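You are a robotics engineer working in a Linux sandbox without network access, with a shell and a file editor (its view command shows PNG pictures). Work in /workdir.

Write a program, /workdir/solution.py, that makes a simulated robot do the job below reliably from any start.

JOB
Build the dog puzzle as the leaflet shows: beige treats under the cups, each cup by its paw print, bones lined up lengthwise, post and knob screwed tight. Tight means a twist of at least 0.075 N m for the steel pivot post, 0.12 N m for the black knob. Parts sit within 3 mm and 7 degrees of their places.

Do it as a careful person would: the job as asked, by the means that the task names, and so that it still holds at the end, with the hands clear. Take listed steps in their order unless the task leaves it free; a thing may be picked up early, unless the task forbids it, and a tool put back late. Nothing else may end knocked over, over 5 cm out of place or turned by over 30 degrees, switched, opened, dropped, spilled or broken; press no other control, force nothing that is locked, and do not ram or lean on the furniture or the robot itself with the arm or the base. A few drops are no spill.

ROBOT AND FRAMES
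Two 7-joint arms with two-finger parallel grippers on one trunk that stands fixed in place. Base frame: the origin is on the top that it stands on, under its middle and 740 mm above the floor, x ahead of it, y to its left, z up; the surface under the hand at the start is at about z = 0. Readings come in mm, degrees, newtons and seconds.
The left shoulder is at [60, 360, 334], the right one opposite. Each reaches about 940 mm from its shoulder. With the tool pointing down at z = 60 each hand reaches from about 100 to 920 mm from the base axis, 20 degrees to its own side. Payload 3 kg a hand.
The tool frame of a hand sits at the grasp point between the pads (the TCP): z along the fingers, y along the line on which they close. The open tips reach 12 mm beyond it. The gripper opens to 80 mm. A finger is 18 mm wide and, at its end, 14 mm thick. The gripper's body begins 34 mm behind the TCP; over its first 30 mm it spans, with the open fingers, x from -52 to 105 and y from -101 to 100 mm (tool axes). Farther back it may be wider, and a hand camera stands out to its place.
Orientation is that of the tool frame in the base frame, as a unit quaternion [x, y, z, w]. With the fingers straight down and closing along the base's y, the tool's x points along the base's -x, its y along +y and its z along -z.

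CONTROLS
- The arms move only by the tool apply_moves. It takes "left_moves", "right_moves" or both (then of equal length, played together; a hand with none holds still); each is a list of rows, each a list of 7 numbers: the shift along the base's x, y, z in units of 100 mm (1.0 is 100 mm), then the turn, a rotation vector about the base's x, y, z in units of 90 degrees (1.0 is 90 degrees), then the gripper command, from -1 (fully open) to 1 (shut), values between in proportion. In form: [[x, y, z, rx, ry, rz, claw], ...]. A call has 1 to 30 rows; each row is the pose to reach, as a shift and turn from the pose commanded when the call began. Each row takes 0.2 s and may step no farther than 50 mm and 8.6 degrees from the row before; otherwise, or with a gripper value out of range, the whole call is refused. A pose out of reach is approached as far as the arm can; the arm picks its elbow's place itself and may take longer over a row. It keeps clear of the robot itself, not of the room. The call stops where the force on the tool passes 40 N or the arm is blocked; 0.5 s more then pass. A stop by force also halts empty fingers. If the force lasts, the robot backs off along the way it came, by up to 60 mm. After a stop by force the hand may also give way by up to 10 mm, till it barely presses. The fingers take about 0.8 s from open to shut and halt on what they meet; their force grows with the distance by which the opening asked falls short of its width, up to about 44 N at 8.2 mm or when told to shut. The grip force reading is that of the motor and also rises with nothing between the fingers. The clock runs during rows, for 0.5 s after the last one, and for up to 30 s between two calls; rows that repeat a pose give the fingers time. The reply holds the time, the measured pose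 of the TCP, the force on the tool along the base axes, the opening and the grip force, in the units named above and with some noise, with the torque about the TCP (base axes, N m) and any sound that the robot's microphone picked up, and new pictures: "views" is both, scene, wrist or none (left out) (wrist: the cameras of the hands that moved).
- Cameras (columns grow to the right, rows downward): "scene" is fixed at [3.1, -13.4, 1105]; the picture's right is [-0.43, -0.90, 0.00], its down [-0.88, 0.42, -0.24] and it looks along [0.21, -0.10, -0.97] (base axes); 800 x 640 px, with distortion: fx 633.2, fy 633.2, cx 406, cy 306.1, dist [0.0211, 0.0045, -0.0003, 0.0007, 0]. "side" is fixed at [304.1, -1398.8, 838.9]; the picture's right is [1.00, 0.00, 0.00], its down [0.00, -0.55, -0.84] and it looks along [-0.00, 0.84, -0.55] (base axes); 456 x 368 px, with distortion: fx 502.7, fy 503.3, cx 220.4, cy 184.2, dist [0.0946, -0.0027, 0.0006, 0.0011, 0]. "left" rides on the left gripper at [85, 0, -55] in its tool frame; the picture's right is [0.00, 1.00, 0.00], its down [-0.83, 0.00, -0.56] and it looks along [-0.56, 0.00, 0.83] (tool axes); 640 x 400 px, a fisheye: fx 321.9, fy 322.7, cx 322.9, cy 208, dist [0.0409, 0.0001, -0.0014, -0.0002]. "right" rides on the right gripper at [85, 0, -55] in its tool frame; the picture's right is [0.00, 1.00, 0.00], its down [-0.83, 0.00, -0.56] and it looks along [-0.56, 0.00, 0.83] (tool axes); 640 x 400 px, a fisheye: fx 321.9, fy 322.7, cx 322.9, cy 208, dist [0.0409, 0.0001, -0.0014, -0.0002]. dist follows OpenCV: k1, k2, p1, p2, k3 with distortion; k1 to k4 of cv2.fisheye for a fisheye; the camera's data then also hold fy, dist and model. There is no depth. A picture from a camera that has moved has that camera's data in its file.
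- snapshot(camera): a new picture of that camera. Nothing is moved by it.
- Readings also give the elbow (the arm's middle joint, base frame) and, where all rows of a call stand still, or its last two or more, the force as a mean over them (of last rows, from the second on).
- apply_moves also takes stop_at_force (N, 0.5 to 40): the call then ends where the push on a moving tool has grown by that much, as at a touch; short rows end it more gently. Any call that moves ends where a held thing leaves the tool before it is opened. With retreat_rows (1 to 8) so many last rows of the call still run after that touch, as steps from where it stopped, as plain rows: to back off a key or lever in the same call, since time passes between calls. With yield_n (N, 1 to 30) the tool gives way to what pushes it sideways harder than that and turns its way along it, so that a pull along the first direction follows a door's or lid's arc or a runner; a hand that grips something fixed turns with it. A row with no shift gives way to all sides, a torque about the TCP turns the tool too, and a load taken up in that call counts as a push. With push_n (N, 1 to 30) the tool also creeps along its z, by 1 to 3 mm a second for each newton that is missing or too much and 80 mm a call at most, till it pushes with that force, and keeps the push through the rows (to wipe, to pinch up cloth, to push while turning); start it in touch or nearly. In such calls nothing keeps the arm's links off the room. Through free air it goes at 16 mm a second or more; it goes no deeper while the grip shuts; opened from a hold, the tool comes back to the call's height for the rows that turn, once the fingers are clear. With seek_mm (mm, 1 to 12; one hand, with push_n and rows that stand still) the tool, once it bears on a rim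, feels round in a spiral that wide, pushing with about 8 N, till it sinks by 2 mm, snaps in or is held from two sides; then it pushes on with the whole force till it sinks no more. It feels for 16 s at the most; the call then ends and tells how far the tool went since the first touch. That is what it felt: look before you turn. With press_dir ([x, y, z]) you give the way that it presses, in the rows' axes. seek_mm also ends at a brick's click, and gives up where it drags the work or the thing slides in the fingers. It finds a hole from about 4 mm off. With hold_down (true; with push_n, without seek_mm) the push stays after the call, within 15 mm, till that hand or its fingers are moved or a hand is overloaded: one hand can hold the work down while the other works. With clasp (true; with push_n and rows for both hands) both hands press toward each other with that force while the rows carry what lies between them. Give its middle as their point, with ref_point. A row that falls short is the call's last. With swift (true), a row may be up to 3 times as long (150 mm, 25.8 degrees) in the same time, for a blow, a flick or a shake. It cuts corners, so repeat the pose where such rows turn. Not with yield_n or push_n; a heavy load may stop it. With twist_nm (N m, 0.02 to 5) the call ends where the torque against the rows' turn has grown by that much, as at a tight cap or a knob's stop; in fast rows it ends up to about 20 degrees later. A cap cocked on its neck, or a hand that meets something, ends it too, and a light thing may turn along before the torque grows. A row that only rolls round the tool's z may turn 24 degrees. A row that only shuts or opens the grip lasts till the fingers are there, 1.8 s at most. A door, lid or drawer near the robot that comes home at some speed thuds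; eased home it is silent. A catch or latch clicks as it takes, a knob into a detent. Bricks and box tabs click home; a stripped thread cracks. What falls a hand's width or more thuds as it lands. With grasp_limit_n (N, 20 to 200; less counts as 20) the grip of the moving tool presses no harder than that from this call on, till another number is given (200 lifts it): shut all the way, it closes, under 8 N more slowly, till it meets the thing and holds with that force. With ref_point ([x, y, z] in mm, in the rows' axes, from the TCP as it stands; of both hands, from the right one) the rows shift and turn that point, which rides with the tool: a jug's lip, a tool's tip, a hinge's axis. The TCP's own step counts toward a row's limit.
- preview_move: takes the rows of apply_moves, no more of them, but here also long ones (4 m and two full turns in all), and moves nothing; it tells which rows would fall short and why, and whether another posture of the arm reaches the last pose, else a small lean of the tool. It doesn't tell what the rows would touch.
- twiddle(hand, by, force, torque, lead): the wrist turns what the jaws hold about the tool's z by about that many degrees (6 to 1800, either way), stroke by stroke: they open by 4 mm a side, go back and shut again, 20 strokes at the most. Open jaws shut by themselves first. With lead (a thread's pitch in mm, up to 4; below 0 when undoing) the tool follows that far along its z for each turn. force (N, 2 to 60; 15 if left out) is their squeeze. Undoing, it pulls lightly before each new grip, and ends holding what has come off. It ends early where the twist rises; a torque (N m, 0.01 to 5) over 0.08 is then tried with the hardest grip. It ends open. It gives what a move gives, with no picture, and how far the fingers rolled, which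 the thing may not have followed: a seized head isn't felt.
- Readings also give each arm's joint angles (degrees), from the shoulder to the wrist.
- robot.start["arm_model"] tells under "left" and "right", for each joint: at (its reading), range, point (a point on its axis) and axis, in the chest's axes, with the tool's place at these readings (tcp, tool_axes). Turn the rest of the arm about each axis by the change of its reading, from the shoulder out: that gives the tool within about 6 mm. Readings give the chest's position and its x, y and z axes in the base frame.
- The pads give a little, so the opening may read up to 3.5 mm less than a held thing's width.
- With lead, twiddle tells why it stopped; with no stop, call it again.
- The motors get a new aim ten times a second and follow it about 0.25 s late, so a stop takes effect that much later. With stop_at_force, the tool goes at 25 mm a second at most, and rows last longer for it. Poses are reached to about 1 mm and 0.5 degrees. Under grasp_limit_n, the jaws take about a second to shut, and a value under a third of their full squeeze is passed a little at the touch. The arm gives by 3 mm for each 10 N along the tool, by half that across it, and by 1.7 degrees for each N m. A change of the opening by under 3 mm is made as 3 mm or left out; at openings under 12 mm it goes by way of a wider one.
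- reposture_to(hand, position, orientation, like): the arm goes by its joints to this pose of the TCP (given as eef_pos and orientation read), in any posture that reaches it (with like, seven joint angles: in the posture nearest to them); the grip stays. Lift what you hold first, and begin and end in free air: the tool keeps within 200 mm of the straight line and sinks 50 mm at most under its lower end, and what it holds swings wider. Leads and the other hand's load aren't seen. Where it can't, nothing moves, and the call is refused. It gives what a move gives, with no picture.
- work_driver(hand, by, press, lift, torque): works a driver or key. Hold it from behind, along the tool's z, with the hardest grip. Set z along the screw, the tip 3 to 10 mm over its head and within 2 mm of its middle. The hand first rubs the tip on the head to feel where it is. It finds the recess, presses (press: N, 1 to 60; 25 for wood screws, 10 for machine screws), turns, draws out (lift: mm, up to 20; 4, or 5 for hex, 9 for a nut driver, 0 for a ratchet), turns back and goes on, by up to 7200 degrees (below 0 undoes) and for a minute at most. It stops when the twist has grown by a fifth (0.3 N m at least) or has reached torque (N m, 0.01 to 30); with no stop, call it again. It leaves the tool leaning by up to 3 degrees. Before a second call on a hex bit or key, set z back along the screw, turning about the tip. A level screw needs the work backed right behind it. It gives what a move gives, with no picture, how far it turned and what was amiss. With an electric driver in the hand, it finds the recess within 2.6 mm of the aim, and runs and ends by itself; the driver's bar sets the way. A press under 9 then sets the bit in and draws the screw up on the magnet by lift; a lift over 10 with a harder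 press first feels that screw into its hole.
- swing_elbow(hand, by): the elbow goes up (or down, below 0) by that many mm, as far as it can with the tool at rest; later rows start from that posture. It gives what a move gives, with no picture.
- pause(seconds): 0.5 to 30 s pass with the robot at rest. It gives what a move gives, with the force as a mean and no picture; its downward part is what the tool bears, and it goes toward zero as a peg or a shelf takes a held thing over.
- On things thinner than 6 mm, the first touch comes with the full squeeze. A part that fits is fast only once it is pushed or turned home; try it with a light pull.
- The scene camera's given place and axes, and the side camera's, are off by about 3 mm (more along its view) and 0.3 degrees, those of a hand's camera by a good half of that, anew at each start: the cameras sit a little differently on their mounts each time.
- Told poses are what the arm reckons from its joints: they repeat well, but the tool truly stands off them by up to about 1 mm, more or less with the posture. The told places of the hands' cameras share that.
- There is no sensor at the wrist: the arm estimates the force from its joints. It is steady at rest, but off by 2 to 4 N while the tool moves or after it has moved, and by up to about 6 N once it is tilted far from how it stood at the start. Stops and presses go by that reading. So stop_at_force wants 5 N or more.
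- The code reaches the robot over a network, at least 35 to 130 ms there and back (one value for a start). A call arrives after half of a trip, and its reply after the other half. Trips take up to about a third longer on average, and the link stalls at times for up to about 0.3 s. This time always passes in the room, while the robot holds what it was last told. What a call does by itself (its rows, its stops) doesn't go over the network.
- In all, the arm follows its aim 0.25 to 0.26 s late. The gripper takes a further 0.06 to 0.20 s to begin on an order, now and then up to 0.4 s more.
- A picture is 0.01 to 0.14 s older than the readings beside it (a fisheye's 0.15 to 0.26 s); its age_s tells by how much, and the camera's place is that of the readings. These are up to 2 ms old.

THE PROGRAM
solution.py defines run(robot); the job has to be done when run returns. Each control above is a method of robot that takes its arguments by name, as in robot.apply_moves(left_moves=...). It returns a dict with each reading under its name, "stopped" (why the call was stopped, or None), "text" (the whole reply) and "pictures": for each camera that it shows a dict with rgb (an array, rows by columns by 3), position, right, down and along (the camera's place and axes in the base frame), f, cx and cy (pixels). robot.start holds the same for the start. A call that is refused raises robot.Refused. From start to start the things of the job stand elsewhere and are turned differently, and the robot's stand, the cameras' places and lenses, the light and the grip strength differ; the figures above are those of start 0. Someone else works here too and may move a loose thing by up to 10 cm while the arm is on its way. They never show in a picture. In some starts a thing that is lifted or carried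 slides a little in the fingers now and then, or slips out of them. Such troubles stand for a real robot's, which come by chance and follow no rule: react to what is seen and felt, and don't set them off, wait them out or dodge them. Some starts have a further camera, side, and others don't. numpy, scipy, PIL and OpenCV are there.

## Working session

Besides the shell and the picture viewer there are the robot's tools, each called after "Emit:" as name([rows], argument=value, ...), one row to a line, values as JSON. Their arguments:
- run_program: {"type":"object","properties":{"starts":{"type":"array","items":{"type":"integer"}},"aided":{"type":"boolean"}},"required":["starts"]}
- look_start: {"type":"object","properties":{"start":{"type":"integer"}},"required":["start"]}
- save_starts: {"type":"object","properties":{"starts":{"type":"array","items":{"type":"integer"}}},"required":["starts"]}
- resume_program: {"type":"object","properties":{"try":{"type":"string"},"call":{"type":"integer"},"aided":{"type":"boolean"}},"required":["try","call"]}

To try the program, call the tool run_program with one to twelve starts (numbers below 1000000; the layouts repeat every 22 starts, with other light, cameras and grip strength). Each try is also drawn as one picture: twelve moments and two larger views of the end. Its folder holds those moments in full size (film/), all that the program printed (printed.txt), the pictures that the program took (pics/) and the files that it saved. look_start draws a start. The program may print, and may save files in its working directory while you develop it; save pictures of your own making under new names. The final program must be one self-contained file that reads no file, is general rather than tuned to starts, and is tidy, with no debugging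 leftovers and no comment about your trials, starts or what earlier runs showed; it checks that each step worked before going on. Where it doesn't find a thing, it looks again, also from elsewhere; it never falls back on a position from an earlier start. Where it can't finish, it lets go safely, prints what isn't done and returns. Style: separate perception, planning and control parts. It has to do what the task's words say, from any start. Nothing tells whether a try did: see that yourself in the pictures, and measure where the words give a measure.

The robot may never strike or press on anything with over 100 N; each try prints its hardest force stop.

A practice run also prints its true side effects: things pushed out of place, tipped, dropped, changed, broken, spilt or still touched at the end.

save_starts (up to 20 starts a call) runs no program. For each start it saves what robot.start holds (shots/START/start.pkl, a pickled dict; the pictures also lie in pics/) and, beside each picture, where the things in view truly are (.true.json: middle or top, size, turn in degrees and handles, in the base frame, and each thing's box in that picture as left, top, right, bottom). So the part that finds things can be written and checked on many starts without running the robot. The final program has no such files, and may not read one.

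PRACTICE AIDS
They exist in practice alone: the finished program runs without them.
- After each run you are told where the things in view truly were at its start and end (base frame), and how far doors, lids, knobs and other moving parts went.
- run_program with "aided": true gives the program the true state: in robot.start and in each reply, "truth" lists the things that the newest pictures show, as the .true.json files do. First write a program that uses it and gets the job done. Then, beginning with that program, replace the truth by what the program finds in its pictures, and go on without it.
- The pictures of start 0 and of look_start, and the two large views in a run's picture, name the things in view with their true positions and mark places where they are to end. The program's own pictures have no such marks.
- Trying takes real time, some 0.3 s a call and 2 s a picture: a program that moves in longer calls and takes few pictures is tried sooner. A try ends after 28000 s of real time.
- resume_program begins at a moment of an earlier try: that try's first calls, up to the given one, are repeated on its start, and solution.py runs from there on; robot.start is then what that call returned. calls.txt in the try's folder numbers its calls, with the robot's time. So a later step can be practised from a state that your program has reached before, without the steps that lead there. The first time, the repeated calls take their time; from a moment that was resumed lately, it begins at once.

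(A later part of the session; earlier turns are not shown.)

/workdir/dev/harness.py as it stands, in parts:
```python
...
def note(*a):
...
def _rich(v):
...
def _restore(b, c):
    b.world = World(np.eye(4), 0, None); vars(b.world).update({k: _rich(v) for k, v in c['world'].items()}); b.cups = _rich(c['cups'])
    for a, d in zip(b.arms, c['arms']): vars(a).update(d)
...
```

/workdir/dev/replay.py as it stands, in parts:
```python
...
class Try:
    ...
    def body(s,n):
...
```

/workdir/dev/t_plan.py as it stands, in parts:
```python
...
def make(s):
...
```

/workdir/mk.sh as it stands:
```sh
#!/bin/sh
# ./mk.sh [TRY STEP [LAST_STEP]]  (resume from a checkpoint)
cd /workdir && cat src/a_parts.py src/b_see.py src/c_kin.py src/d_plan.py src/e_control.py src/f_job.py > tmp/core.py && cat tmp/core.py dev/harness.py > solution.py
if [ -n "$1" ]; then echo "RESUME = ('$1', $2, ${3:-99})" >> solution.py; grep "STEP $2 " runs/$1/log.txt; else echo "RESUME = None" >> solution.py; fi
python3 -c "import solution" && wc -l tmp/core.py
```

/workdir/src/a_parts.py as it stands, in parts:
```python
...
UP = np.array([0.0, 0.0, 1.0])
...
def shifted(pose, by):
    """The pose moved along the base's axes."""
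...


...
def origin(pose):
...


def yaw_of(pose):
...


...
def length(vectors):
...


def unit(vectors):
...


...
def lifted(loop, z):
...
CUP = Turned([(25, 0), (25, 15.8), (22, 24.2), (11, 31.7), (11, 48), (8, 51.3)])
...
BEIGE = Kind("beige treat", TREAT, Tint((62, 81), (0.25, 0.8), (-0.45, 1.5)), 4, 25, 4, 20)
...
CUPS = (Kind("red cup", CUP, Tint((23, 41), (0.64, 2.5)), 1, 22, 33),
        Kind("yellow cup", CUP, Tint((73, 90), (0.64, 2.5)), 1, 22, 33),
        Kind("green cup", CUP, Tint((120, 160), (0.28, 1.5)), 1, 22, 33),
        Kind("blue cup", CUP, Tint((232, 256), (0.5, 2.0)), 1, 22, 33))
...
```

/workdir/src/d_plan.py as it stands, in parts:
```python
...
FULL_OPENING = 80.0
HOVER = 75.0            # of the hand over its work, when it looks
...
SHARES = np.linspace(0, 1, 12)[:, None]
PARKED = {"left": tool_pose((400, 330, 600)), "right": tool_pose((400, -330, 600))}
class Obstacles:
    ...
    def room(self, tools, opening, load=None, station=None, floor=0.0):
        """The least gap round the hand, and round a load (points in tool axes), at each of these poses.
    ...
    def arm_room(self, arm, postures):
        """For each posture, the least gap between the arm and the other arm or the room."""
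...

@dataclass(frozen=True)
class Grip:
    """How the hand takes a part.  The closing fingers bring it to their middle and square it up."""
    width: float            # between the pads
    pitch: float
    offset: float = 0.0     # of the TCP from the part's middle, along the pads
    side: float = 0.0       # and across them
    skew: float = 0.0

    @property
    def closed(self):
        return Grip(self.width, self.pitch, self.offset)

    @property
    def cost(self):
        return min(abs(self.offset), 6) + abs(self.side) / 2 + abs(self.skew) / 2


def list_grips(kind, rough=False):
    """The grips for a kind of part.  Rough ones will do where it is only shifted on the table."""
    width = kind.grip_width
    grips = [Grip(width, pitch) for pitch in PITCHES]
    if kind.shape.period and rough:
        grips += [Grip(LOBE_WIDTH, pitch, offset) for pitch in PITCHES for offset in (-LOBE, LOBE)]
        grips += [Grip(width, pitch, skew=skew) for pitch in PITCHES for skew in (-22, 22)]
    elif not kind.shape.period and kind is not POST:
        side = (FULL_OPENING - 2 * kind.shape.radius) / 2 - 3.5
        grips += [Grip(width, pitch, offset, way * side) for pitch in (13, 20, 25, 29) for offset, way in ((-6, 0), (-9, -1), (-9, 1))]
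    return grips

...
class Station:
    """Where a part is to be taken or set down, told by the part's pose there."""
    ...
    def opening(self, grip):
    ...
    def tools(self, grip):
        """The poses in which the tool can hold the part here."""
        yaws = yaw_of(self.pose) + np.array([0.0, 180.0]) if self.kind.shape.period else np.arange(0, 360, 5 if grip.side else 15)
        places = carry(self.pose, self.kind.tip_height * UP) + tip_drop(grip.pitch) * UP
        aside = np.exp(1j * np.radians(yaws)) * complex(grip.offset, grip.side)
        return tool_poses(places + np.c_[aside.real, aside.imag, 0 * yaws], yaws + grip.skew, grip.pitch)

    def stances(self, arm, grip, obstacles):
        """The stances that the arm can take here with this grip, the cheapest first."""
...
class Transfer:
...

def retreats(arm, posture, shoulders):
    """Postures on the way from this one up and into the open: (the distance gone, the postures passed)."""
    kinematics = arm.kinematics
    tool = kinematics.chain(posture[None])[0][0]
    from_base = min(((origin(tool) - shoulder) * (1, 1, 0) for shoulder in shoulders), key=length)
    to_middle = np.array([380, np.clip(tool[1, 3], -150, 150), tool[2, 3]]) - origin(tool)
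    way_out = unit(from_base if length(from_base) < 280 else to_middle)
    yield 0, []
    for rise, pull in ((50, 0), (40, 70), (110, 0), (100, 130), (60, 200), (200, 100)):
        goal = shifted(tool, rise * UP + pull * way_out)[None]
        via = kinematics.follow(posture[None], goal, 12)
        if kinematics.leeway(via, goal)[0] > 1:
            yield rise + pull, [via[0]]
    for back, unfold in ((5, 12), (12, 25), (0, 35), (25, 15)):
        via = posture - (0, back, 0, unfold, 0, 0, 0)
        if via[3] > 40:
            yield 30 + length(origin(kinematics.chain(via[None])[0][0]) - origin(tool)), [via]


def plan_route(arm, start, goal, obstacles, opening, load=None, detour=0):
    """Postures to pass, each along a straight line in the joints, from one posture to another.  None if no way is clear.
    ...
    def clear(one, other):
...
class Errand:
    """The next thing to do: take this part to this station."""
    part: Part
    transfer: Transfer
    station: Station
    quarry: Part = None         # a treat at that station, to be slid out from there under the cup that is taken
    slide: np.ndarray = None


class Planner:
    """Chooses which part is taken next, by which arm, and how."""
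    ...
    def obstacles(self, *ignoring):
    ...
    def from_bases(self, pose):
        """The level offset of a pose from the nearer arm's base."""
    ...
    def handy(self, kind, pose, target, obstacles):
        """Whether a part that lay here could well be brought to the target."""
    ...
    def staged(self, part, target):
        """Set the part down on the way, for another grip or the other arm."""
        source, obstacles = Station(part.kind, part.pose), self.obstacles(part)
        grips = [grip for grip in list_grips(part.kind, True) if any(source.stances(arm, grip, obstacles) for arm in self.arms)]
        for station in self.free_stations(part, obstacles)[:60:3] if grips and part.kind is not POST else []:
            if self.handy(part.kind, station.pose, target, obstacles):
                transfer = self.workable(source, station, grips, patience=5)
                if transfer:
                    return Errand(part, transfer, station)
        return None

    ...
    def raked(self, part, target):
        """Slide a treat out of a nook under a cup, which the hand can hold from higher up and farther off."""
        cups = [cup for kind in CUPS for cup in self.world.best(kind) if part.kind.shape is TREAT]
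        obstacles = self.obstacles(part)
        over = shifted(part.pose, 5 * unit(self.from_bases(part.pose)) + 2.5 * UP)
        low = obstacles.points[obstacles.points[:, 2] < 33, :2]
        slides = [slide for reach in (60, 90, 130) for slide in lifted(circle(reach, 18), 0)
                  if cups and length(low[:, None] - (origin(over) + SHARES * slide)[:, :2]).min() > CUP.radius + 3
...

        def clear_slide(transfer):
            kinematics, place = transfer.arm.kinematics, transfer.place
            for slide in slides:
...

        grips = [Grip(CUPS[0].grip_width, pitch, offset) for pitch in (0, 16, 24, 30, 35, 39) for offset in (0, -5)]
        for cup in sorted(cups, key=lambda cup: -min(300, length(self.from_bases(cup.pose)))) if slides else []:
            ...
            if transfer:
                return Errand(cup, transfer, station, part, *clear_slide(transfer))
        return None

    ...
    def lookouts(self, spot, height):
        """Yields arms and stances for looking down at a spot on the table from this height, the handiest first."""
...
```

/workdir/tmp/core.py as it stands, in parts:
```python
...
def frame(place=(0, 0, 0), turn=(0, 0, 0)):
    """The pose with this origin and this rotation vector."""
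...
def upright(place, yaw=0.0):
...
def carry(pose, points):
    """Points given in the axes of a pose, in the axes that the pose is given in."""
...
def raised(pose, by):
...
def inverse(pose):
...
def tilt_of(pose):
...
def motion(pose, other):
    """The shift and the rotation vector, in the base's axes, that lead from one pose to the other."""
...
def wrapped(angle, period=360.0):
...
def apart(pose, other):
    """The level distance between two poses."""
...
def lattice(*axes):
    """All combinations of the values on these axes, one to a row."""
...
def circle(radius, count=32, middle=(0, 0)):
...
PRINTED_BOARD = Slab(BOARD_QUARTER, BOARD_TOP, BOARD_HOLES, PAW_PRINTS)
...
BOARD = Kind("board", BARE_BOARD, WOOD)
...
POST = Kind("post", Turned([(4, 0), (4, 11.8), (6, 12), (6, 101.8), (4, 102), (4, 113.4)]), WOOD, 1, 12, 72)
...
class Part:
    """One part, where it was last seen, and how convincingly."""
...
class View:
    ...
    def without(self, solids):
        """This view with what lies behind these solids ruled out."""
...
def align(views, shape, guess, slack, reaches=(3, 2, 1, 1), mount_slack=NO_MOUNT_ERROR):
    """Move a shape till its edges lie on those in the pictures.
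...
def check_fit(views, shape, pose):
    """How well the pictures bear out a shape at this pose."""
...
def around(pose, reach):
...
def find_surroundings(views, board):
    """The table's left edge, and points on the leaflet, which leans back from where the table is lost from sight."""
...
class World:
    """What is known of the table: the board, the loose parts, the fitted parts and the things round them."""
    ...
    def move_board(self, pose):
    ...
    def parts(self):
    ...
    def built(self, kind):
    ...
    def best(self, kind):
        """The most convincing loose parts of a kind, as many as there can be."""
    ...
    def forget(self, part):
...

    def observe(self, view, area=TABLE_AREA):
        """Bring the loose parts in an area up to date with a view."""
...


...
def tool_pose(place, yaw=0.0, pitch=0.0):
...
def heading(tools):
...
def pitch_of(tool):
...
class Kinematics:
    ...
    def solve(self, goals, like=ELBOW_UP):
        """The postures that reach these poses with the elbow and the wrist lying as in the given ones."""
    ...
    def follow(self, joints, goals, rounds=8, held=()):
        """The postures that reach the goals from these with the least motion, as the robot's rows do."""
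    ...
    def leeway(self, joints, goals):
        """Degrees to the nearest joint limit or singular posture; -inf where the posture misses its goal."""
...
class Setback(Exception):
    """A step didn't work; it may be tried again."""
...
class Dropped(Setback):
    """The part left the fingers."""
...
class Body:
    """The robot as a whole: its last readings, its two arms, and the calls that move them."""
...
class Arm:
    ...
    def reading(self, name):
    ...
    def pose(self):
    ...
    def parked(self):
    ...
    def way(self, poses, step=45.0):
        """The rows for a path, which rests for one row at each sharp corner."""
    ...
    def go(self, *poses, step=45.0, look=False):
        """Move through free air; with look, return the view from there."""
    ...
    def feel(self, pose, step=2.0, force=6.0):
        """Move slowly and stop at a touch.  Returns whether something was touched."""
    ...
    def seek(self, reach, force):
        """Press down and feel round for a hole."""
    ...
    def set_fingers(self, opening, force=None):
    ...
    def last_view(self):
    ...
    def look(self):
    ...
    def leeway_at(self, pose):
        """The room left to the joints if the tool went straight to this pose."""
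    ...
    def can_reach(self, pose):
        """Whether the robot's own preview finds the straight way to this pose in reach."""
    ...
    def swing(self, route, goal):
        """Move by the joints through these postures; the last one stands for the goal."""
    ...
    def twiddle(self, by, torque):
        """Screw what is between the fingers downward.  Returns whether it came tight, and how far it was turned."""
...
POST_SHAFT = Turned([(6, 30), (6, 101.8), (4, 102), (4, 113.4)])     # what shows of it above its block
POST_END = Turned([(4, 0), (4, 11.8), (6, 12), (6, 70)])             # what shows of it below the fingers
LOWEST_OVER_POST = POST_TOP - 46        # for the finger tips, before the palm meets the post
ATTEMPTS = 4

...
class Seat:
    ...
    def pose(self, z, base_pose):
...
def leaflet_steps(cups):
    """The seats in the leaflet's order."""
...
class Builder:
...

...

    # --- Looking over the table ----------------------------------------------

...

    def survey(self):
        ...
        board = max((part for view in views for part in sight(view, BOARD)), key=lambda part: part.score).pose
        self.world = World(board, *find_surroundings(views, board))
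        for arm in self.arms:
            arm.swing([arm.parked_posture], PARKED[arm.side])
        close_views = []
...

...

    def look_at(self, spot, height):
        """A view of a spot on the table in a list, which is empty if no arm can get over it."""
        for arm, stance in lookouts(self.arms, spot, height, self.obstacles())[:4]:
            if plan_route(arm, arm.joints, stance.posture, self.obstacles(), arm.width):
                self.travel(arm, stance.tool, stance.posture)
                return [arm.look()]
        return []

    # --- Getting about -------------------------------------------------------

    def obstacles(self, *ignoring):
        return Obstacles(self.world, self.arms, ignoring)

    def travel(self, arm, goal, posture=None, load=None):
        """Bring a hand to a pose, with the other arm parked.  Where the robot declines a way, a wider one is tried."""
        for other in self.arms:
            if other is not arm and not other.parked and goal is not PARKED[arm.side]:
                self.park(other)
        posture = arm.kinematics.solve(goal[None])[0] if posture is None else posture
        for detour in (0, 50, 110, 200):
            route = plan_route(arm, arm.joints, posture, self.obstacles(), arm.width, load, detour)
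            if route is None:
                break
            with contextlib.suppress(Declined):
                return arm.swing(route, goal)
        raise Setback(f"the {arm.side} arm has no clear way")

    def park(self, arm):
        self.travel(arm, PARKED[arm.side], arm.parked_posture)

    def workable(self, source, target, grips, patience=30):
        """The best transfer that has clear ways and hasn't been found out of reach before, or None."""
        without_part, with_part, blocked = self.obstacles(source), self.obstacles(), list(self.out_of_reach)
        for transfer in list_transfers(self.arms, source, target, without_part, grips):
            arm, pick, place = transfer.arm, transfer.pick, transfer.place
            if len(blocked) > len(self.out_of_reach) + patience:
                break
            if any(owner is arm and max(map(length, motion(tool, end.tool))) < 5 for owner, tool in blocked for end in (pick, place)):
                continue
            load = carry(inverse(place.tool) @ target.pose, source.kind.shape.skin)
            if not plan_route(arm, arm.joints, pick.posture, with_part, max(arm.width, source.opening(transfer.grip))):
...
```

```bash
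cd /workdir && cat > /tmp/d9.py <<'E'
import sys; sys.path.insert(0,'dev')
from t_plan import *
B=make(9); W=B.world; P=B.planner
print([(p.kind.name[:3],origin(p.pose)[:2].round().tolist()) for p in W.loose], yaw_of(W.board.pose))
t=min(W.best(BEIGE),key=lambda p:length(P.from_bases(p.pose)))
W.loose=[p for p in W.loose if p.kind is not BEIGE or p is t]
ob=P.obstacles(t)
for play in (5,7):
  over=shifted(t.pose,play*unit(P.from_bases(t.pose))+2.5*UP); st=Station(CUPS[0],over,0.)
  for pitch in (30,35,39,42):
    for off in (0,-5,-7):
        g=Grip(22,pitch,off); tools=st.tools(g); r=ob.room(tools,22,station=st)
        print(play,pitch,off,r.max().round(1),heading(tools[r.argmax()]).round(),[(a.side,[(round(heading(s.tool)),round(s.cost)) for s in st.stances(a,g,ob)]) for a in B.arms])
E
python3 /tmp/d9.py
```

```text
[('bei', [165.0, 387.0]), ('red', [351.0, 670.0]), ('bei', [314.0, 522.0]), ('blu', [211.0, 555.0]), ('bei', [272.0, 395.0]), ('yel', [463.0, 346.0]), ('bei', [239.0, 448.0]), ('gre', [595.0, 529.0]), ('ora', [122.0, -106.0]), ('bro', [381.0, 392.0]), ('bro', [438.0, 451.0]), ('tea', [322.0, -114.0]), ('bro', [501.0, 463.0]), ('bro', [324.0, 441.0]), ('whi', [431.0, -178.0]), ('pos', [446.0, 76.0]), ('spa', [473.0, 184.0]), ('col', [487.0, -6.0]), ('kno', [429.0, 20.0])] 96.00000000000001
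5 30 0 -5.5 -165.0 [('left', []), ('right', [])]
5 30 -5 -2.8 -165.0 [('left', []), ('right', [])]
5 30 -7 -1.1 -165.0 [('left', []), ('right', [])]
5 35 0 -1.3 -165.0 [('left', []), ('right', [])]
5 35 -5 2.2 -165.0 [('left', []), ('right', [])]
5 35 -7 4.2 -165.0 [('left', []), ('right', [])]
5 39 0 -0.1 -165.0 [('left', []), ('right', [])]
5 39 -5 3.1 -165.0 [('left', []), ('right', [])]
5 39 -7 4.6 -165.0 [('left', []), ('right', [])]
5 42 0 -0.5 -165.0 [('left', []), ('right', [])]
5 42 -5 2.5 -165.0 [('left', []), ('right', [])]
5 42 -7 4.1 -165.0 [('left', []), ('right', [])]
7 30 0 -4.5 -165.0 [('left', []), ('right', [])]
7 30 -5 -1.1 -165.0 [('left', []), ('right', [])]
7 30 -7 0.7 -165.0 [('left', []), ('right', [])]
7 35 0 -0.1 -165.0 [('left', []), ('right', [])]
7 35 -5 4.2 -165.0 [('left', []), ('right', [])]
7 35 -7 6.2 -165.0 [('left', []), ('right', [(180, 19)])]
7 39 0 1.0 -165.0 [('left', []), ('right', [])]
7 39 -5 4.6 -165.0 [('left', []), ('right', [])]
7 39 -7 6.3 -165.0 [('left', []), ('right', [(180, 20)])]
7 42 0 0.9 -165.0 [('left', []), ('right', [])]
7 42 -5 4.1 -165.0 [('left', []), ('right', [])]
7 42 -7 5.9 -165.0 [('left', []), ('right', [(180, 28)])]
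```

```bash
cd /workdir && python3 - <<'E'
p='src/d_plan.py'; s=open(p).read()
s=s.replace("5 if grip.side else 15","5 if grip.offset else 15")
s=s.replace("5 * unit(self.from_bases(part.pose)) + 2.5 * UP","6.5 * unit(self.from_bases(part.pose)) + 2.5 * UP")
s=s.replace("for pitch in (0, 16, 24, 30, 35, 39) for offset in (0, -5)]","for pitch in (0, 16, 24, 30, 36) for offset in (0, -7)]")
open(p,'w').write(s)

p='src/f_job.py'; s=open(p).read()
a=s.index('@dataclass\nclass Load:'); b=s.index('    # --- Looking over the table')
s=s[:a]+'''@dataclass
class Load:
    """A part in a hand, with its pose in the tool's axes and the place where it can be put aside."""
    kind: Kind
    arm: Arm
    grip: Grip
    hold: np.ndarray
    aside: Station

    @property
    def skin(self):
        return carry(self.hold, self.kind.shape.skin)

    def tool_for(self, pose):
        """The tool's pose that brings the part to this pose, with the hand headed as it is now."""
        turn = heading(self.arm.aim) - heading(pose @ inverse(self.hold))
        return pose @ upright((0, 0, 0), 180 * np.round(turn / 180) if self.kind.shape.period else turn) @ inverse(self.hold)


class Builder:
    """Finds the parts and fits them, one after the other."""

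    def __init__(self, robot):
        self.body = Body(robot)
        self.arms = self.body.arms
        self.world = self.planner = self.cups = self.load = None
        self.searches = 0

'''+s[b:]
s=s.replace('''        self.world = World(board, *find_surroundings(views, board))
''','''        self.world = World(board, *find_surroundings(views, board))
        self.planner = Planner(self.world, self.arms)
''')
a=s.index('    def look_at(self')
s=s[:a]+'''    def look_at(self, spot, height):
        """A view of a spot on the table in a list, which is empty if no arm can get over it."""
        for arm, stance in self.planner.lookouts(spot, height):
            self.travel(arm, stance.tool, stance.posture)
            return [arm.look()]
        return []

    def find(self, kind):
        """The loose parts of a kind.  If none is known, the table is searched, from where the hand is outward."""
        if not self.world.best(kind):
            hand = min((arm.pose for arm in self.arms), key=lambda pose: pose[2, 3])
            spots = lattice((170, 400, 600), self.world.board.pose[1, 3] + np.arange(-500, 501, 250))
            self.searches += 1
            spots = spots + circle(50, 3)[self.searches % 3]
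            for spot in [origin(hand)[:2], *sorted(spots, key=lambda spot: length(spot - origin(hand)[:2]))]:
                for view in self.look_at(spot, 240):
                    self.world.observe(view, around(frame((*spot, 0)), 300))
                note("search", kind.name, spot, [origin(p.pose) for p in self.world.best(kind)])
                if self.world.best(kind):
                    break
            else:
                raise Setback(f"no {kind.name} is in sight")
        return self.world.best(kind)

    # --- Getting about -------------------------------------------------------

    def travel(self, arm, goal, posture=None, ignoring=()):
        """Bring a hand to a pose, with the other arm parked.  Where the robot declines a way, a wider one is tried."""
        for other in self.arms:
            if other is not arm and not other.parked and goal is not PARKED[arm.side]:
                self.park(other)
        posture = arm.kinematics.solve(goal[None])[0] if posture is None else posture
        load = self.load.skin if self.load and self.load.arm is arm else None
        for detour in (0, 50, 110, 200):
            route = plan_route(arm, arm.joints, posture, self.planner.obstacles(*ignoring), arm.width, load, detour)
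            if route is None:
                break
            with contextlib.suppress(Declined):
                return arm.swing(route, goal)
        raise Setback(f"the {arm.side} arm has no clear way")

    def hover(self, arm, stance):
        """Bring a hand over its stance.  A stance that it can't get to isn't planned again."""
        try:
            self.travel(arm, raised(stance.tool, HOVER), stance.posture)
        except Setback as setback:
            self.planner.failed += [(arm, stance.tool)] * (not isinstance(setback, Dropped))
            raise

    def park(self, arm):
        self.travel(arm, PARKED[arm.side], arm.parked_posture)

    # --- Taking a part -------------------------------------------------------

    def approach(self, target):
        """Bring a hand over the next part to take, till a close look finds it where it was expected."""
        for _ in range(10):
            errand = self.planner.errand(self.find(target.kind), target)
            expected, arm, pick = errand.part, errand.transfer.arm, errand.transfer.pick
            note("plan", expected.kind.name, origin(expected.pose), arm.side, errand.transfer.cost, heading(pick.tool), errand.transfer.grip, pick.posture, heading(errand.transfer.place.tool), "direct" if errand.station is target else origin(errand.station.pose))
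            self.hover(arm, pick)
            arm.opening = Station(expected.kind, expected.pose).opening(errand.transfer.grip)
            view = arm.look()
            part = self.world.look_for(view, expected)
            if part is None:
                continue
            grasp = self.regrasp(pick.tool, expected.pose, part)
            note("seen", origin(part.pose), part.score, apart(part.pose, expected.pose), part is expected)
            if apart(grasp, pick.tool) > 10 or self.planner.obstacles(part).room([grasp], arm.opening, station=part)[0] < 2:
                continue
            if arm.can_reach(grasp):
                errand.part, pick.tool = part, grasp
                return errand, view
            self.planner.failed.append((arm, grasp))
        raise Setback(f"the {target.kind.name} doesn't stay put")

    @staticmethod
    def regrasp(grasp, old_pose, part):
        """The same grasp on the part where it is now."""
        turn = wrapped(yaw_of(part.pose) - yaw_of(old_pose), 180) if part.kind.shape.period else 0
        old, new = (carry(pose, (part.kind.tip_height + 12) * UP) * (1, 1, 0) for pose in (old_pose, part.pose))
        return upright(new, turn) @ shifted(grasp, -old)

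    def measure_post(self, arm, post, view):
        """The post leans in its block; a second view from the side tells how."""
        above, obstacles = arm.aim, self.planner.obstacles()
        side = max((shifted(above, way * 70 * above[:3, 1] + 10 * UP) for way in (-1, 1)),
                   key=lambda pose: min(arm.leeway_at(pose), obstacles.room([pose], arm.opening)[0]))
        views = [view, arm.go(side, look=True)]
        arm.go(above)
        guesses = [post.pose @ frame(turn=(*lean, 0)) for lean in ((0, 0), *circle(2.0, 6))]
        fit = max((align(views, POST_SHAFT, guess, (1, 1, 0.5, 2, 2, 0)) for guess in guesses), key=lambda fit: fit.support)
        note("post", origin(fit.pose), tilt_of(fit.pose), carry(fit.pose, (0, 0, 84)), fit.support)
        return Part(POST, fit.pose)

    def take(self, errand, view):
        """Grip the part under the hand and lift it."""
        part, arm, grip, grasp = errand.part, errand.transfer.arm, errand.transfer.grip, errand.transfer.pick.tool
        kind, seen = part.kind, part
        if kind is POST:
            seen = self.measure_post(arm, part, view)
            grasp = self.regrasp(grasp, part.pose, seen)
        arm.go(raised(grasp, kind.shape.height - kind.tip_height + 8), step=25)
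        if self.body.play({arm: arm.way([grasp], 4)}, look=True, stop_at_force=8):
            self.planner.failed.append((arm, grasp))
            raise Setback(f"the fingers met something on their way down to the {kind.name}")
        shape, close = POST_SHAFT if kind is POST else kind.shape, arm.last_view()
        if kind is not POST:
            seen = Part(kind, align([view, close], shape, part.pose, (3, 3, 1, 0, 0, 3 if shape.period else 0)).pose)
        last = check_fit([close], shape, seen.pose)
        note("bottom", origin(seen.pose), last.support, last.shown, carry(inverse(arm.pose), origin(seen.pose)))
        if last.support < 0.4:
            raise Setback(f"the {kind.name} isn't between the fingers")
        hold = self.centred(kind, inverse(arm.pose) @ seen.pose)
        arm.set_fingers(0, kind.grip_force)
        note("grip", arm.width, arm.reading("finger_force"))
        if abs(arm.width - grip.width + 1.5) > 3.5:
            raise Setback(f"the fingers missed the {kind.name}")
        self.world.take(part)
        self.load = Load(kind, arm, grip.closed, hold, errand.station if errand.staging else Station(kind, part.pose, 5.0))
        arm.go(raised(arm.aim, 30), step=10)
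        arm.go(raised(arm.aim, HOVER - 30), step=25)

    @staticmethod
    def centred(kind, hold):
        """Where a part ends up between the pads once they have closed on it, with its x square to them."""
        axis = unit(hold[:3, 2] * (1, 0, 1))
        middle = carry(hold, (kind.tip_height + 12) * UP) * (1, 0, 1)
        centred = frame(middle - (kind.tip_height + 12) * axis)
        centred[:3, :3] = np.stack([np.cross((0, 1, 0), axis), (0, 1, 0), axis], 1)
        return centred

    # --- Setting a part down -------------------------------------------------

    def bring(self, station):
        """Carry the load over a station and see how it is held now.  Returns the view without it."""
        load = self.load
        arm, kind = load.arm, load.kind
        self.hover(*self.planner.stance([arm], station, load.grip, load.skin))
        view = arm.look()
        if arm.width < load.grip.width - 6:
            raise Dropped(f"the {kind.name} is no longer between the fingers")
        shape = POST_END if kind is POST else kind.shape
        fit = align([view], shape, arm.pose @ load.hold, (0.6, 0.3, 2.5, 0.3, 1.0, 0.5 if shape.period else 0))
        change = inverse(arm.pose @ load.hold) @ fit.pose
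        note("held", origin(change), motion(np.eye(4), change)[1], fit.support, fit.shown, arm.width)
        if fit.support > 0.4:
            load.hold = inverse(arm.pose) @ fit.pose
        return view.without([carry(arm.pose, load.skin)])

    def locate(self, view, base):
        """Measure the board, or a bone on it, in a close view."""
        others = [part.skin for part in self.world.parts() if part is not base and part.skin[:, 2].max() > base.skin[:, 2].max()]
        shape = PRINTED_BOARD if base.kind is BOARD else base.kind.shape
        fit = align([view.without(others)], shape, base.pose, (3, 3, 1, 0.2, 0.2, 1.5), (5, 3, 2, 1, 1))
        note("base", base.kind.name, origin(fit.pose) - origin(base.pose), yaw_of(fit.pose) - yaw_of(base.pose), fit.support, fit.shown)
        if fit.support < 0.4:
            raise Setback(f"the {base.kind.name} isn't where it was")
        if base.kind is BOARD:
            self.world.move_board(fit.pose)
        return fit.pose

    def lower(self, seat, base_pose):
        """Lower the load into its seat, feeling for the way in where it is caught."""
        arm = self.load.arm
        bottom = self.load.tool_for(seat.pose(seat.release, base_pose))
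        if not arm.can_reach(bottom):
            self.planner.failed.append((arm, bottom))
            raise Setback(f"the seat of the {seat.kind.name} is out of reach from here")
        arm.go(raised(bottom, seat.entry + 7 - seat.release), step=20)
        by_touch = seat.release <= seat.rest or seat.torque > 0
        for _ in range(4):
            left = arm.pose[2, 3] - bottom[2, 3]
            touched = arm.feel(raised(arm.aim, -left - 3 * by_touch), 2.5)
            left = arm.pose[2, 3] - bottom[2, 3]
            note("lower", touched, left, origin(arm.pose) - origin(bottom), arm.reading("wrist_force"))
            if left < 3.5:
                return
            arm.seek(4, 8)
            note("seek", origin(arm.pose) - origin(bottom))
        raise Setback(f"the {seat.kind.name} doesn't go in")

    def let_go(self, arm):
        """Open the fingers, lift the hand clear and look."""
        self.load = None
        arm.set_fingers(arm.width + 11)
        arm.go(raised(arm.aim, 30), step=12)
        return arm.go(raised(arm.aim, HOVER - 30), step=25, look=True)

    def put_aside(self):
        """Stand the load on the table."""
        load = self.load
        self.bring(load.aside)
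        tool = load.tool_for(load.aside.pose)
        load.arm.go(raised(tool, 8), step=20)
        load.arm.feel(raised(tool, -2))
        part = Part(load.kind, load.aside.pose)
        self.world.put_back(part)
        self.world.look_for(self.let_go(load.arm), part)

    def rake(self, errand):
        """Put the cup in the hand over a treat, and slide both out into the open."""
        arm, expected = self.load.arm, errand.quarry
        self.world.forget(expected)
        try:
            view = self.bring(errand.station)
        finally:
            self.world.put_back(expected)
        treat = self.world.look_for(view, expected)
        if treat is None or apart(treat.pose, expected.pose) > 8:
            return
        tool = self.load.tool_for(shifted(errand.station.pose, origin(treat.pose) - origin(expected.pose)))
        note("rake", origin(treat.pose), treat.score, origin(tool), errand.slide)
        if arm.can_reach(tool):
            arm.go(raised(tool, 22), step=20)
        if not arm.can_reach(tool) or arm.feel(tool):
            self.planner.failed.append((arm, tool))
            raise Setback(f"the cup doesn't go over the {treat.kind.name}")
        treat.pose = shifted(treat.pose, errand.slide - 8 * unit(errand.slide))
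        arm.go(shifted(tool, errand.slide), step=8)
        view = arm.go(raised(arm.aim, HOVER), step=15, look=True)
        self.world.look_for(view.without([carry(arm.pose, self.load.skin)]), treat)

    def screw(self, arm, seat):
        """Screw the part that stands started in its thread down tight, with an upright hand.  Returns that hand's arm."""
        kind, board = seat.kind, self.world.board
        station, grip = Station(kind, seat.pose(seat.release, board.pose)), Grip(kind.grip_width, 0)
        if not self.load or abs(pitch_of(arm.aim)) > 4 or screwing_cost(arm.joints) > 12:
            if self.load:
                self.let_go(arm)
            arm, stance = self.planner.stance(self.arms, station, grip, extra=lambda stance: screwing_cost(stance.posture))
            self.hover(arm, stance)
            arm.opening = station.opening(grip)
            self.locate(arm.look(), board)
            tool = tool_pose((*origin(board.pose)[:2], stance.tool[2, 3]), heading(stance.tool))
            arm.go(raised(tool, kind.shape.height - kind.tip_height + 8), step=25)
            if arm.feel(tool, 4, 8):
                raise Setback(f"the fingers met something on their way down to the {kind.name}")
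        else:
            self.load = None
            arm.set_fingers(kind.grip_width + 8)
            arm.go(tool_pose((*origin(board.pose)[:2], arm.aim[2, 3]), heading(arm.aim)), step=5)
        stops = 0
        for _ in range(10):
            stops = stops + 1 if arm.twiddle(720, seat.torque) else 0
            note("twiddle", stops > 0, self.body.readings.get("fingers rolled"), self.body.readings["stopped"], origin(arm.pose), heading(arm.pose), arm.joints)
            if stops == 2:
                return arm
        raise Setback(f"the {kind.name} doesn't come tight")

    def check(self, seat, part, view):
        """See that a part lies in its seat."""
        shape = seat.kind.shape
        base = self.world.built(seat.base)
        fit = align([view], shape, seat.pose(seat.rest, base.pose), (2, 2, 2, 0, 0, 4 if shape.period else 0))
        note("rest", seat.kind.name, origin(fit.pose) - origin(seat.pose(seat.rest, base.pose)), yaw_of(fit.pose) - yaw_of(base.pose), fit.support, fit.shown)
        if shape.period:
            part.pose = upright(origin(part.pose), yaw_of(fit.pose))

    # --- The leaflet's steps -------------------------------------------------

    def target(self, seat):
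        return Station(seat.kind, seat.pose(seat.release, self.world.built(seat.base).pose), 4.0)

    def fetch(self, seat):
        """Get a part for a seat into a hand that can bring it there."""
        for _ in range(6):
            if self.load:
                self.put_aside()
            errand, view = self.approach(self.target(seat))
            self.take(errand, view)
            if errand.quarry:
                self.rake(errand)
            elif not errand.staging:
                return
        raise Setback(f"the {seat.kind.name} can't be brought to its place")

    def put_in(self, seat, retry):
        """Bring a part into its seat.  Returns the arm, which still holds it."""
        if not (self.load and self.load.kind is seat.kind and retry):
            self.fetch(seat)
        base_pose = self.locate(self.bring(self.target(seat)), self.world.built(seat.base))
        self.lower(seat, base_pose)
        return self.load.arm

    def recover(self):
        """After a setback, lift the working hand clear and see how things lie now."""
        for arm in self.arms:
            if not arm.parked:
                if not self.load:
                    arm.set_fingers(min(max(arm.width + 10, arm.opening), FULL_OPENING))
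                rises = np.linspace(np.clip(200 - arm.aim[2, 3], 0, 120), 0, 7)
                rise = next((rise for rise in rises if arm.leeway_at(raised(arm.aim, rise)) > 2), 0)
                self.body.play({arm: arm.way([raised(arm.aim, rise)], 20)})
                view = arm.look()
                self.world.observe(view.without([carry(arm.pose, self.load.skin)] if self.load else []), around(arm.pose, 250))

    def persist(self, step):
        """Do a step, which is told the number of the attempt, and try it again after a setback."""
        for attempt in range(ATTEMPTS):
            try:
                if attempt:
                    self.recover()
                return step(attempt)
            except Setback as setback:
                print(setback)
                if isinstance(setback, Dropped):
                    self.load = None
        raise Setback("too many setbacks")

    def fit(self, seat):
        """Do one step of the leaflet."""
        arm = self.persist(lambda attempt: self.put_in(seat, attempt % 3))
        part = Part(seat.kind, seat.pose(seat.rest, self.world.built(seat.base).pose))
        self.world.fitted.append(part)
        if seat.torque:
            arm = self.persist(lambda attempt: self.screw(arm, seat))
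        self.check(seat, part, self.let_go(arm))

    def withdraw(self):
        """Put down what is held and bring both hands clear."""
        with contextlib.suppress(Setback):
            self.persist(lambda attempt: self.load and self.put_aside())
        for arm in sorted(self.arms, key=lambda arm: arm.parked):
            with contextlib.suppress(Setback):
                self.persist(lambda attempt: self.park(arm))

    def build(self):
        self.survey()
        seats = leaflet_steps(self.cups)
        try:
            while seats:
                self.fit(seats[0])
                seats.pop(0)
        except Setback:
            print("Not done:", ", ".join(seat.kind.name for seat in seats))
        self.withdraw()


def run(robot):
    Builder(robot).build()
'''
s=s.replace("ATTEMPTS = 4","ATTEMPTS = 6")
open(p,'w').write(s)

p='src/d_plan.py'; s=open(p).read()
s=s.replace('''    station: Station
    quarry: Part = None ''','''    station: Station
    staging: bool = False       # whether it is only set down there, to be taken anew
    quarry: Part = None ''')
s=s.replace("return Errand(part, transfer, station)\n","return Errand(part, transfer, station, staging=True)\n")
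s=s.replace("Errand(cup, transfer, station, part, *clear_slide(transfer))","Errand(cup, transfer, station, quarry=part, slide=clear_slide(transfer)[0])")
s=s.replace('''def retreats(''','''def screwing_cost(posture):
    """Screwing wants the last joint in the middle of its range, and the elbow neither folded up nor swung aside."""
    return abs(posture[6] + 45) / 12 + max(posture[3] - 155, 0) * 1.5 + abs(posture[2]) / 10


def retreats(''')
open(p,'w').write(s)

p='src/b_see.py'; s=open(p).read()
s=s.replace('''    def observe(self, view''','''    def take(self, part):
        self.forget(part)
        self.post_in_block &= part.kind is not POST

    def put_back(self, part):
        if part.kind is POST:
            self.post_in_block = True
        else:
            self.loose.append(part)

    def look_for(self, view, expected):
        """The part that a close view shows for an expected one, or None."""
        expected.score /= 2
        self.observe(view, around(expected.pose, 130))
        return min(self.best(expected.kind), key=lambda part: apart(part.pose, expected.pose), default=None)

    def observe(self, view''')
open(p,'w').write(s)

p='dev/harness.py'; s=open(p).read()
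s=s.replace("b.cups = _rich(c['cups'])","b.cups = _rich(c['cups']); b.planner = Planner(b.world, b.arms)")
open(p,'w').write(s)
E
./mk.sh && python3 -m pyflakes tmp/core.py 2>/dev/null | grep -v "'note'"; OMP_NUM_THREADS=1 timeout 550 python3 dev/t_plan.py 9
```

```text
1895 tmp/core.py
9 [284. 186.] 61s bei:FAIL[165. 387.]
```

```bash
cd /workdir && cat > /tmp/d9.py <<'E'
import sys; sys.path.insert(0,'dev')
from t_plan import *
B=make(9); W=B.world; P=B.planner
t=min(W.best(BEIGE),key=lambda p:length(P.from_bases(p.pose)))
W.loose=[p for p in W.loose if p.kind is not BEIGE or p is t]
ob=P.obstacles(t)
over=shifted(t.pose,6.5*unit(P.from_bases(t.pose))+2.5*UP); st=Station(CUPS[0],over,0.)
low=ob.points[ob.points[:,2]<33,:2]
print(length(low-origin(over)[:2]).min())
for pitch in (33,36,39):
    g=Grip(22,pitch,-7)
    for a in B.arms:
      for s in st.stances(a,g,ob):
        print(pitch,a.side,round(heading(s.tool)),round(s.cost),s.posture)
        for slide in lifted(circle(70,18),0):
            if length(low[:, None] - (origin(over) + SHARES * slide)[:, :2]).min()<28: continue
            tools = np.array([shifted(s.tool, share * slide) for share in SHARES] + [shifted(s.tool, slide + HOVER * UP)])
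            q=a.kinematics.follow(np.tile(s.posture, (len(tools), 1)), tools)
            if pitch==36 and round(heading(s.tool))==180: print('   ',slide,length(P.from_bases(shifted(over,slide))).round(),ob.room(tools,22).min().round(1),a.kinematics.leeway(q,tools).min().round(1))
for c in CUPS: print(c.name,[len(Station(c,W.best(c)[0].pose).stances(B.arms[1],Grip(22,36,-7),ob:=P.obstacles(W.best(c)[0])))])
E
python3 /tmp/d9.py
```

```text
27.834302324963975
36 right 180 18 [  73.1    62.97   -0.44   51.92   35.23   79.48 -118.28]
39 right 180 21 [  72.38   64.72   -0.47   49.37   37.64   81.94 -118.78]
red cup [0]
yellow cup [19]
green cup [0]
blue cup [0]
```

```bash
cd /workdir && sed -i 's/low = obstacles.points\[obstacles.points\[:, 2\] < 33, :2\]/low = obstacles.points[obstacles.points[:, 2] < 25, :2]/' src/d_plan.py && ./mk.sh && OMP_NUM_THREADS=1 timeout 550 python3 dev/t_plan.py 9
```

```text
1895 tmp/core.py
9 [284. 186.] 100s bei:FAIL[165. 387.]
```

```bash
cd /workdir && sed -i 's/<33,:2/<25,:2/' /tmp/d9.py && python3 /tmp/d9.py
```

```text
35.16175051847865
36 right 180 18 [  73.1    62.97   -0.44   51.92   35.23   79.48 -118.28]
    [70.  0.  0.] 184.0 3.4 -inf
    [65.78 23.94  0.  ] 185.0 3.4 -inf
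    [53.62 45.    0.  ] 181.0 3.4 -inf
    [35.   60.62  0.  ] 172.0 3.4 -inf
    [12.16 68.94  0.  ] 158.0 3.4 -inf
    [-12.16  68.94   0.  ] 139.0 2.6 -inf
    [-35.    60.62   0.  ] 118.0 -6.0 -inf
39 right 180 21 [  72.38   64.72   -0.47   49.37   37.64   81.94 -118.78]
red cup [0]
yellow cup [19]
green cup [0]
blue cup [0]
```

```bash
cd /workdir && cat > /tmp/d10.py <<'E'
import sys; sys.path.insert(0,'dev')
from t_plan import *
B=make(9); W=B.world; P=B.planner
t=min(W.best(BEIGE),key=lambda p:length(P.from_bases(p.pose)))
W.loose=[p for p in W.loose if p.kind is not BEIGE or p is t]
ob=P.obstacles(t)
over=shifted(t.pose,6.5*unit(P.from_bases(t.pose))+2.5*UP); st=Station(CUPS[0],over,0.)
rng=np.random.default_rng(0); a=B.arms[0]; K=a.kinematics
for pitch in (33,36,39):
  g=Grip(22,pitch,-7); tools=st.tools(g); r=ob.room(tools,22,station=st)
  for tool,rr in zip(tools[r>2],r[r>2]):
    q=rng.uniform(K.low,K.high,(300,7)); q[:,0]*=.6; q[:,1]*=.7; q[:,3]=rng.uniform(100,170,300); G=np.tile(tool,(300,1,1))
    for it in range(8): q=np.clip(K.follow(q,G,4),K.low+6,K.high-6)
    q=K.follow(q,G,4); lw=K.leeway(q,G); q=q[lw>3]; lw=lw[lw>3]
    if len(q):
        ar=ob.arm_room(a,q); Gh=raised(G[:len(q)],HOVER); lh=K.leeway(K.follow(q,Gh),Gh); sc=np.minimum(np.minimum(lw,ar/2),lh); 
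        for k in np.argsort(-sc)[:2]: print(pitch,round(heading(tool)),rr.round(1),q[k].round(),lw[k].round(),lh[k].round(),ar[k].round())
    else: print(pitch,round(heading(tool)),rr.round(1),'none')
E
python3 /tmp/d10.py
```

```text
33 -170 2.9 none
33 -165 3.2 none
33 -160 2.7 none
36 180 3.4 none
36 -175 4.8 none
36 -170 6.1 [  43.  -95. -113.  171.  -86.  116. -129.] 3.0 -0.0 24.0
36 -165 6.4 [  41.  -94. -113.  171.  -85.  113. -126.] 3.0 1.0 25.0
36 -165 6.4 [  41.  -94. -113.  171.  -85.  113. -126.] 3.0 1.0 25.0
36 -160 5.6 none
36 -155 4.4 none
36 -150 2.9 none
39 180 2.8 [-128.   93.   68.  169.  -84.  117. -131.] 5.0 3.0 36.0
39 180 2.8 [-126.   89.   69.  169.  -83.  113. -132.] 5.0 3.0 38.0
39 -175 4.2 [-130.   93.   68.  169.  -83.  116. -129.] 5.0 3.0 37.0
39 -175 4.2 [-130.   93.   68.  169.  -83.  116. -129.] 5.0 3.0 37.0
39 -170 5.5 [-133.   93.   67.  169.  -83.  115. -127.] 5.0 3.0 38.0
39 -170 5.5 [-133.   93.   67.  169.  -83.  115. -127.] 5.0 3.0 38.0
39 -165 5.9 [-135.   91.   67.  169.  -82.  112. -125.] 5.0 3.0 38.0
39 -165 5.9 [-136.   93.   67.  169.  -82.  113. -125.] 5.0 3.0 38.0
39 -160 5.0 [-139.   93.   66.  169.  -82.  112. -123.] 5.0 3.0 37.0
39 -160 5.0 [-138.   91.   67.  169.  -81.  110. -124.] 5.0 3.0 38.0
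39 -155 3.8 [  38.  -93. -114.  169.  -82.  111. -121.] 5.0 3.0 35.0
39 -155 3.8 [  38.  -93. -114.  169.  -82.  111. -121.] 5.0 3.0 35.0
39 -150 2.3 [  34.  -93. -115.  169.  -82.  110. -119.] 5.0 2.0 34.0
39 -150 2.3 [-146.   93.   65.  169.  -82.  110. -119.] 5.0 2.0 34.0
```

```bash
cd /workdir && python3 - <<'E'
p='src/d_plan.py'; s=open(p).read()
a=s.index("        slides = [slide for reach in (60"); b=s.index("        def clear_slide")
s=s[:a]+'''        slides = [slide for reach in (130, 90, 60, 45, 35, 25) for slide in lifted(circle(reach, 18), 0)
                  if cups and length(low[:, None] - (origin(over) + SHARES * slide)[:, :2]).min() > CUP.radius + 3
                  and length(self.from_bases(shifted(over, slide))) > length(self.from_bases(over)) + 0.7 * reach]
        slides.sort(key=lambda slide: length(slide) if length(slide) > 50 and self.handy(
            part.kind, shifted(part.pose, slide - 8 * unit(slide)), target, obstacles) else 500 - length(self.from_bases(shifted(over, slide))))

'''+s[b:]
open(p,'w').write(s)
E
./mk.sh && (OMP_NUM_THREADS=1 timeout 550 python3 dev/t_plan.py 9 & OMP_NUM_THREADS=1 timeout 550 python3 dev/t_plan.py 12; wait)
```

```text
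1896 tmp/core.py
12 [305. 190.] 33s bei:l-38/c22 bei:FAIL[177. 327.] col:unseen
9 [284. 186.] 68s bei:r36o-7/c36->[171. 389.]RAKE yellow cup h180 [25.  0.] bei:r25o-6s/c46
```

```bash
cd /workdir && sed -i 's/+ 0.7 \* reach\]/+ 0.4 * reach]/' src/d_plan.py && ./mk.sh && (OMP_NUM_THREADS=1 timeout 550 python3 dev/t_plan.py 4 & OMP_NUM_THREADS=1 timeout 550 python3 dev/t_plan.py 12; wait)
```

```text
1896 tmp/core.py
12 [305. 190.] 49s bei:l-38/c22 bei:r30/c24->[183. 325.]RAKE yellow cup h165 [ 10. -59.] bei:r8s/c24 col:unseen
4 [257. 181.] 84s bei:l13o-6Fs/Fsc45 bei:r30/c12->[194. 378.]RAKE yellow cup h180 [60.  0.] bei:l-45s/c40 gre:l-45/c22
```

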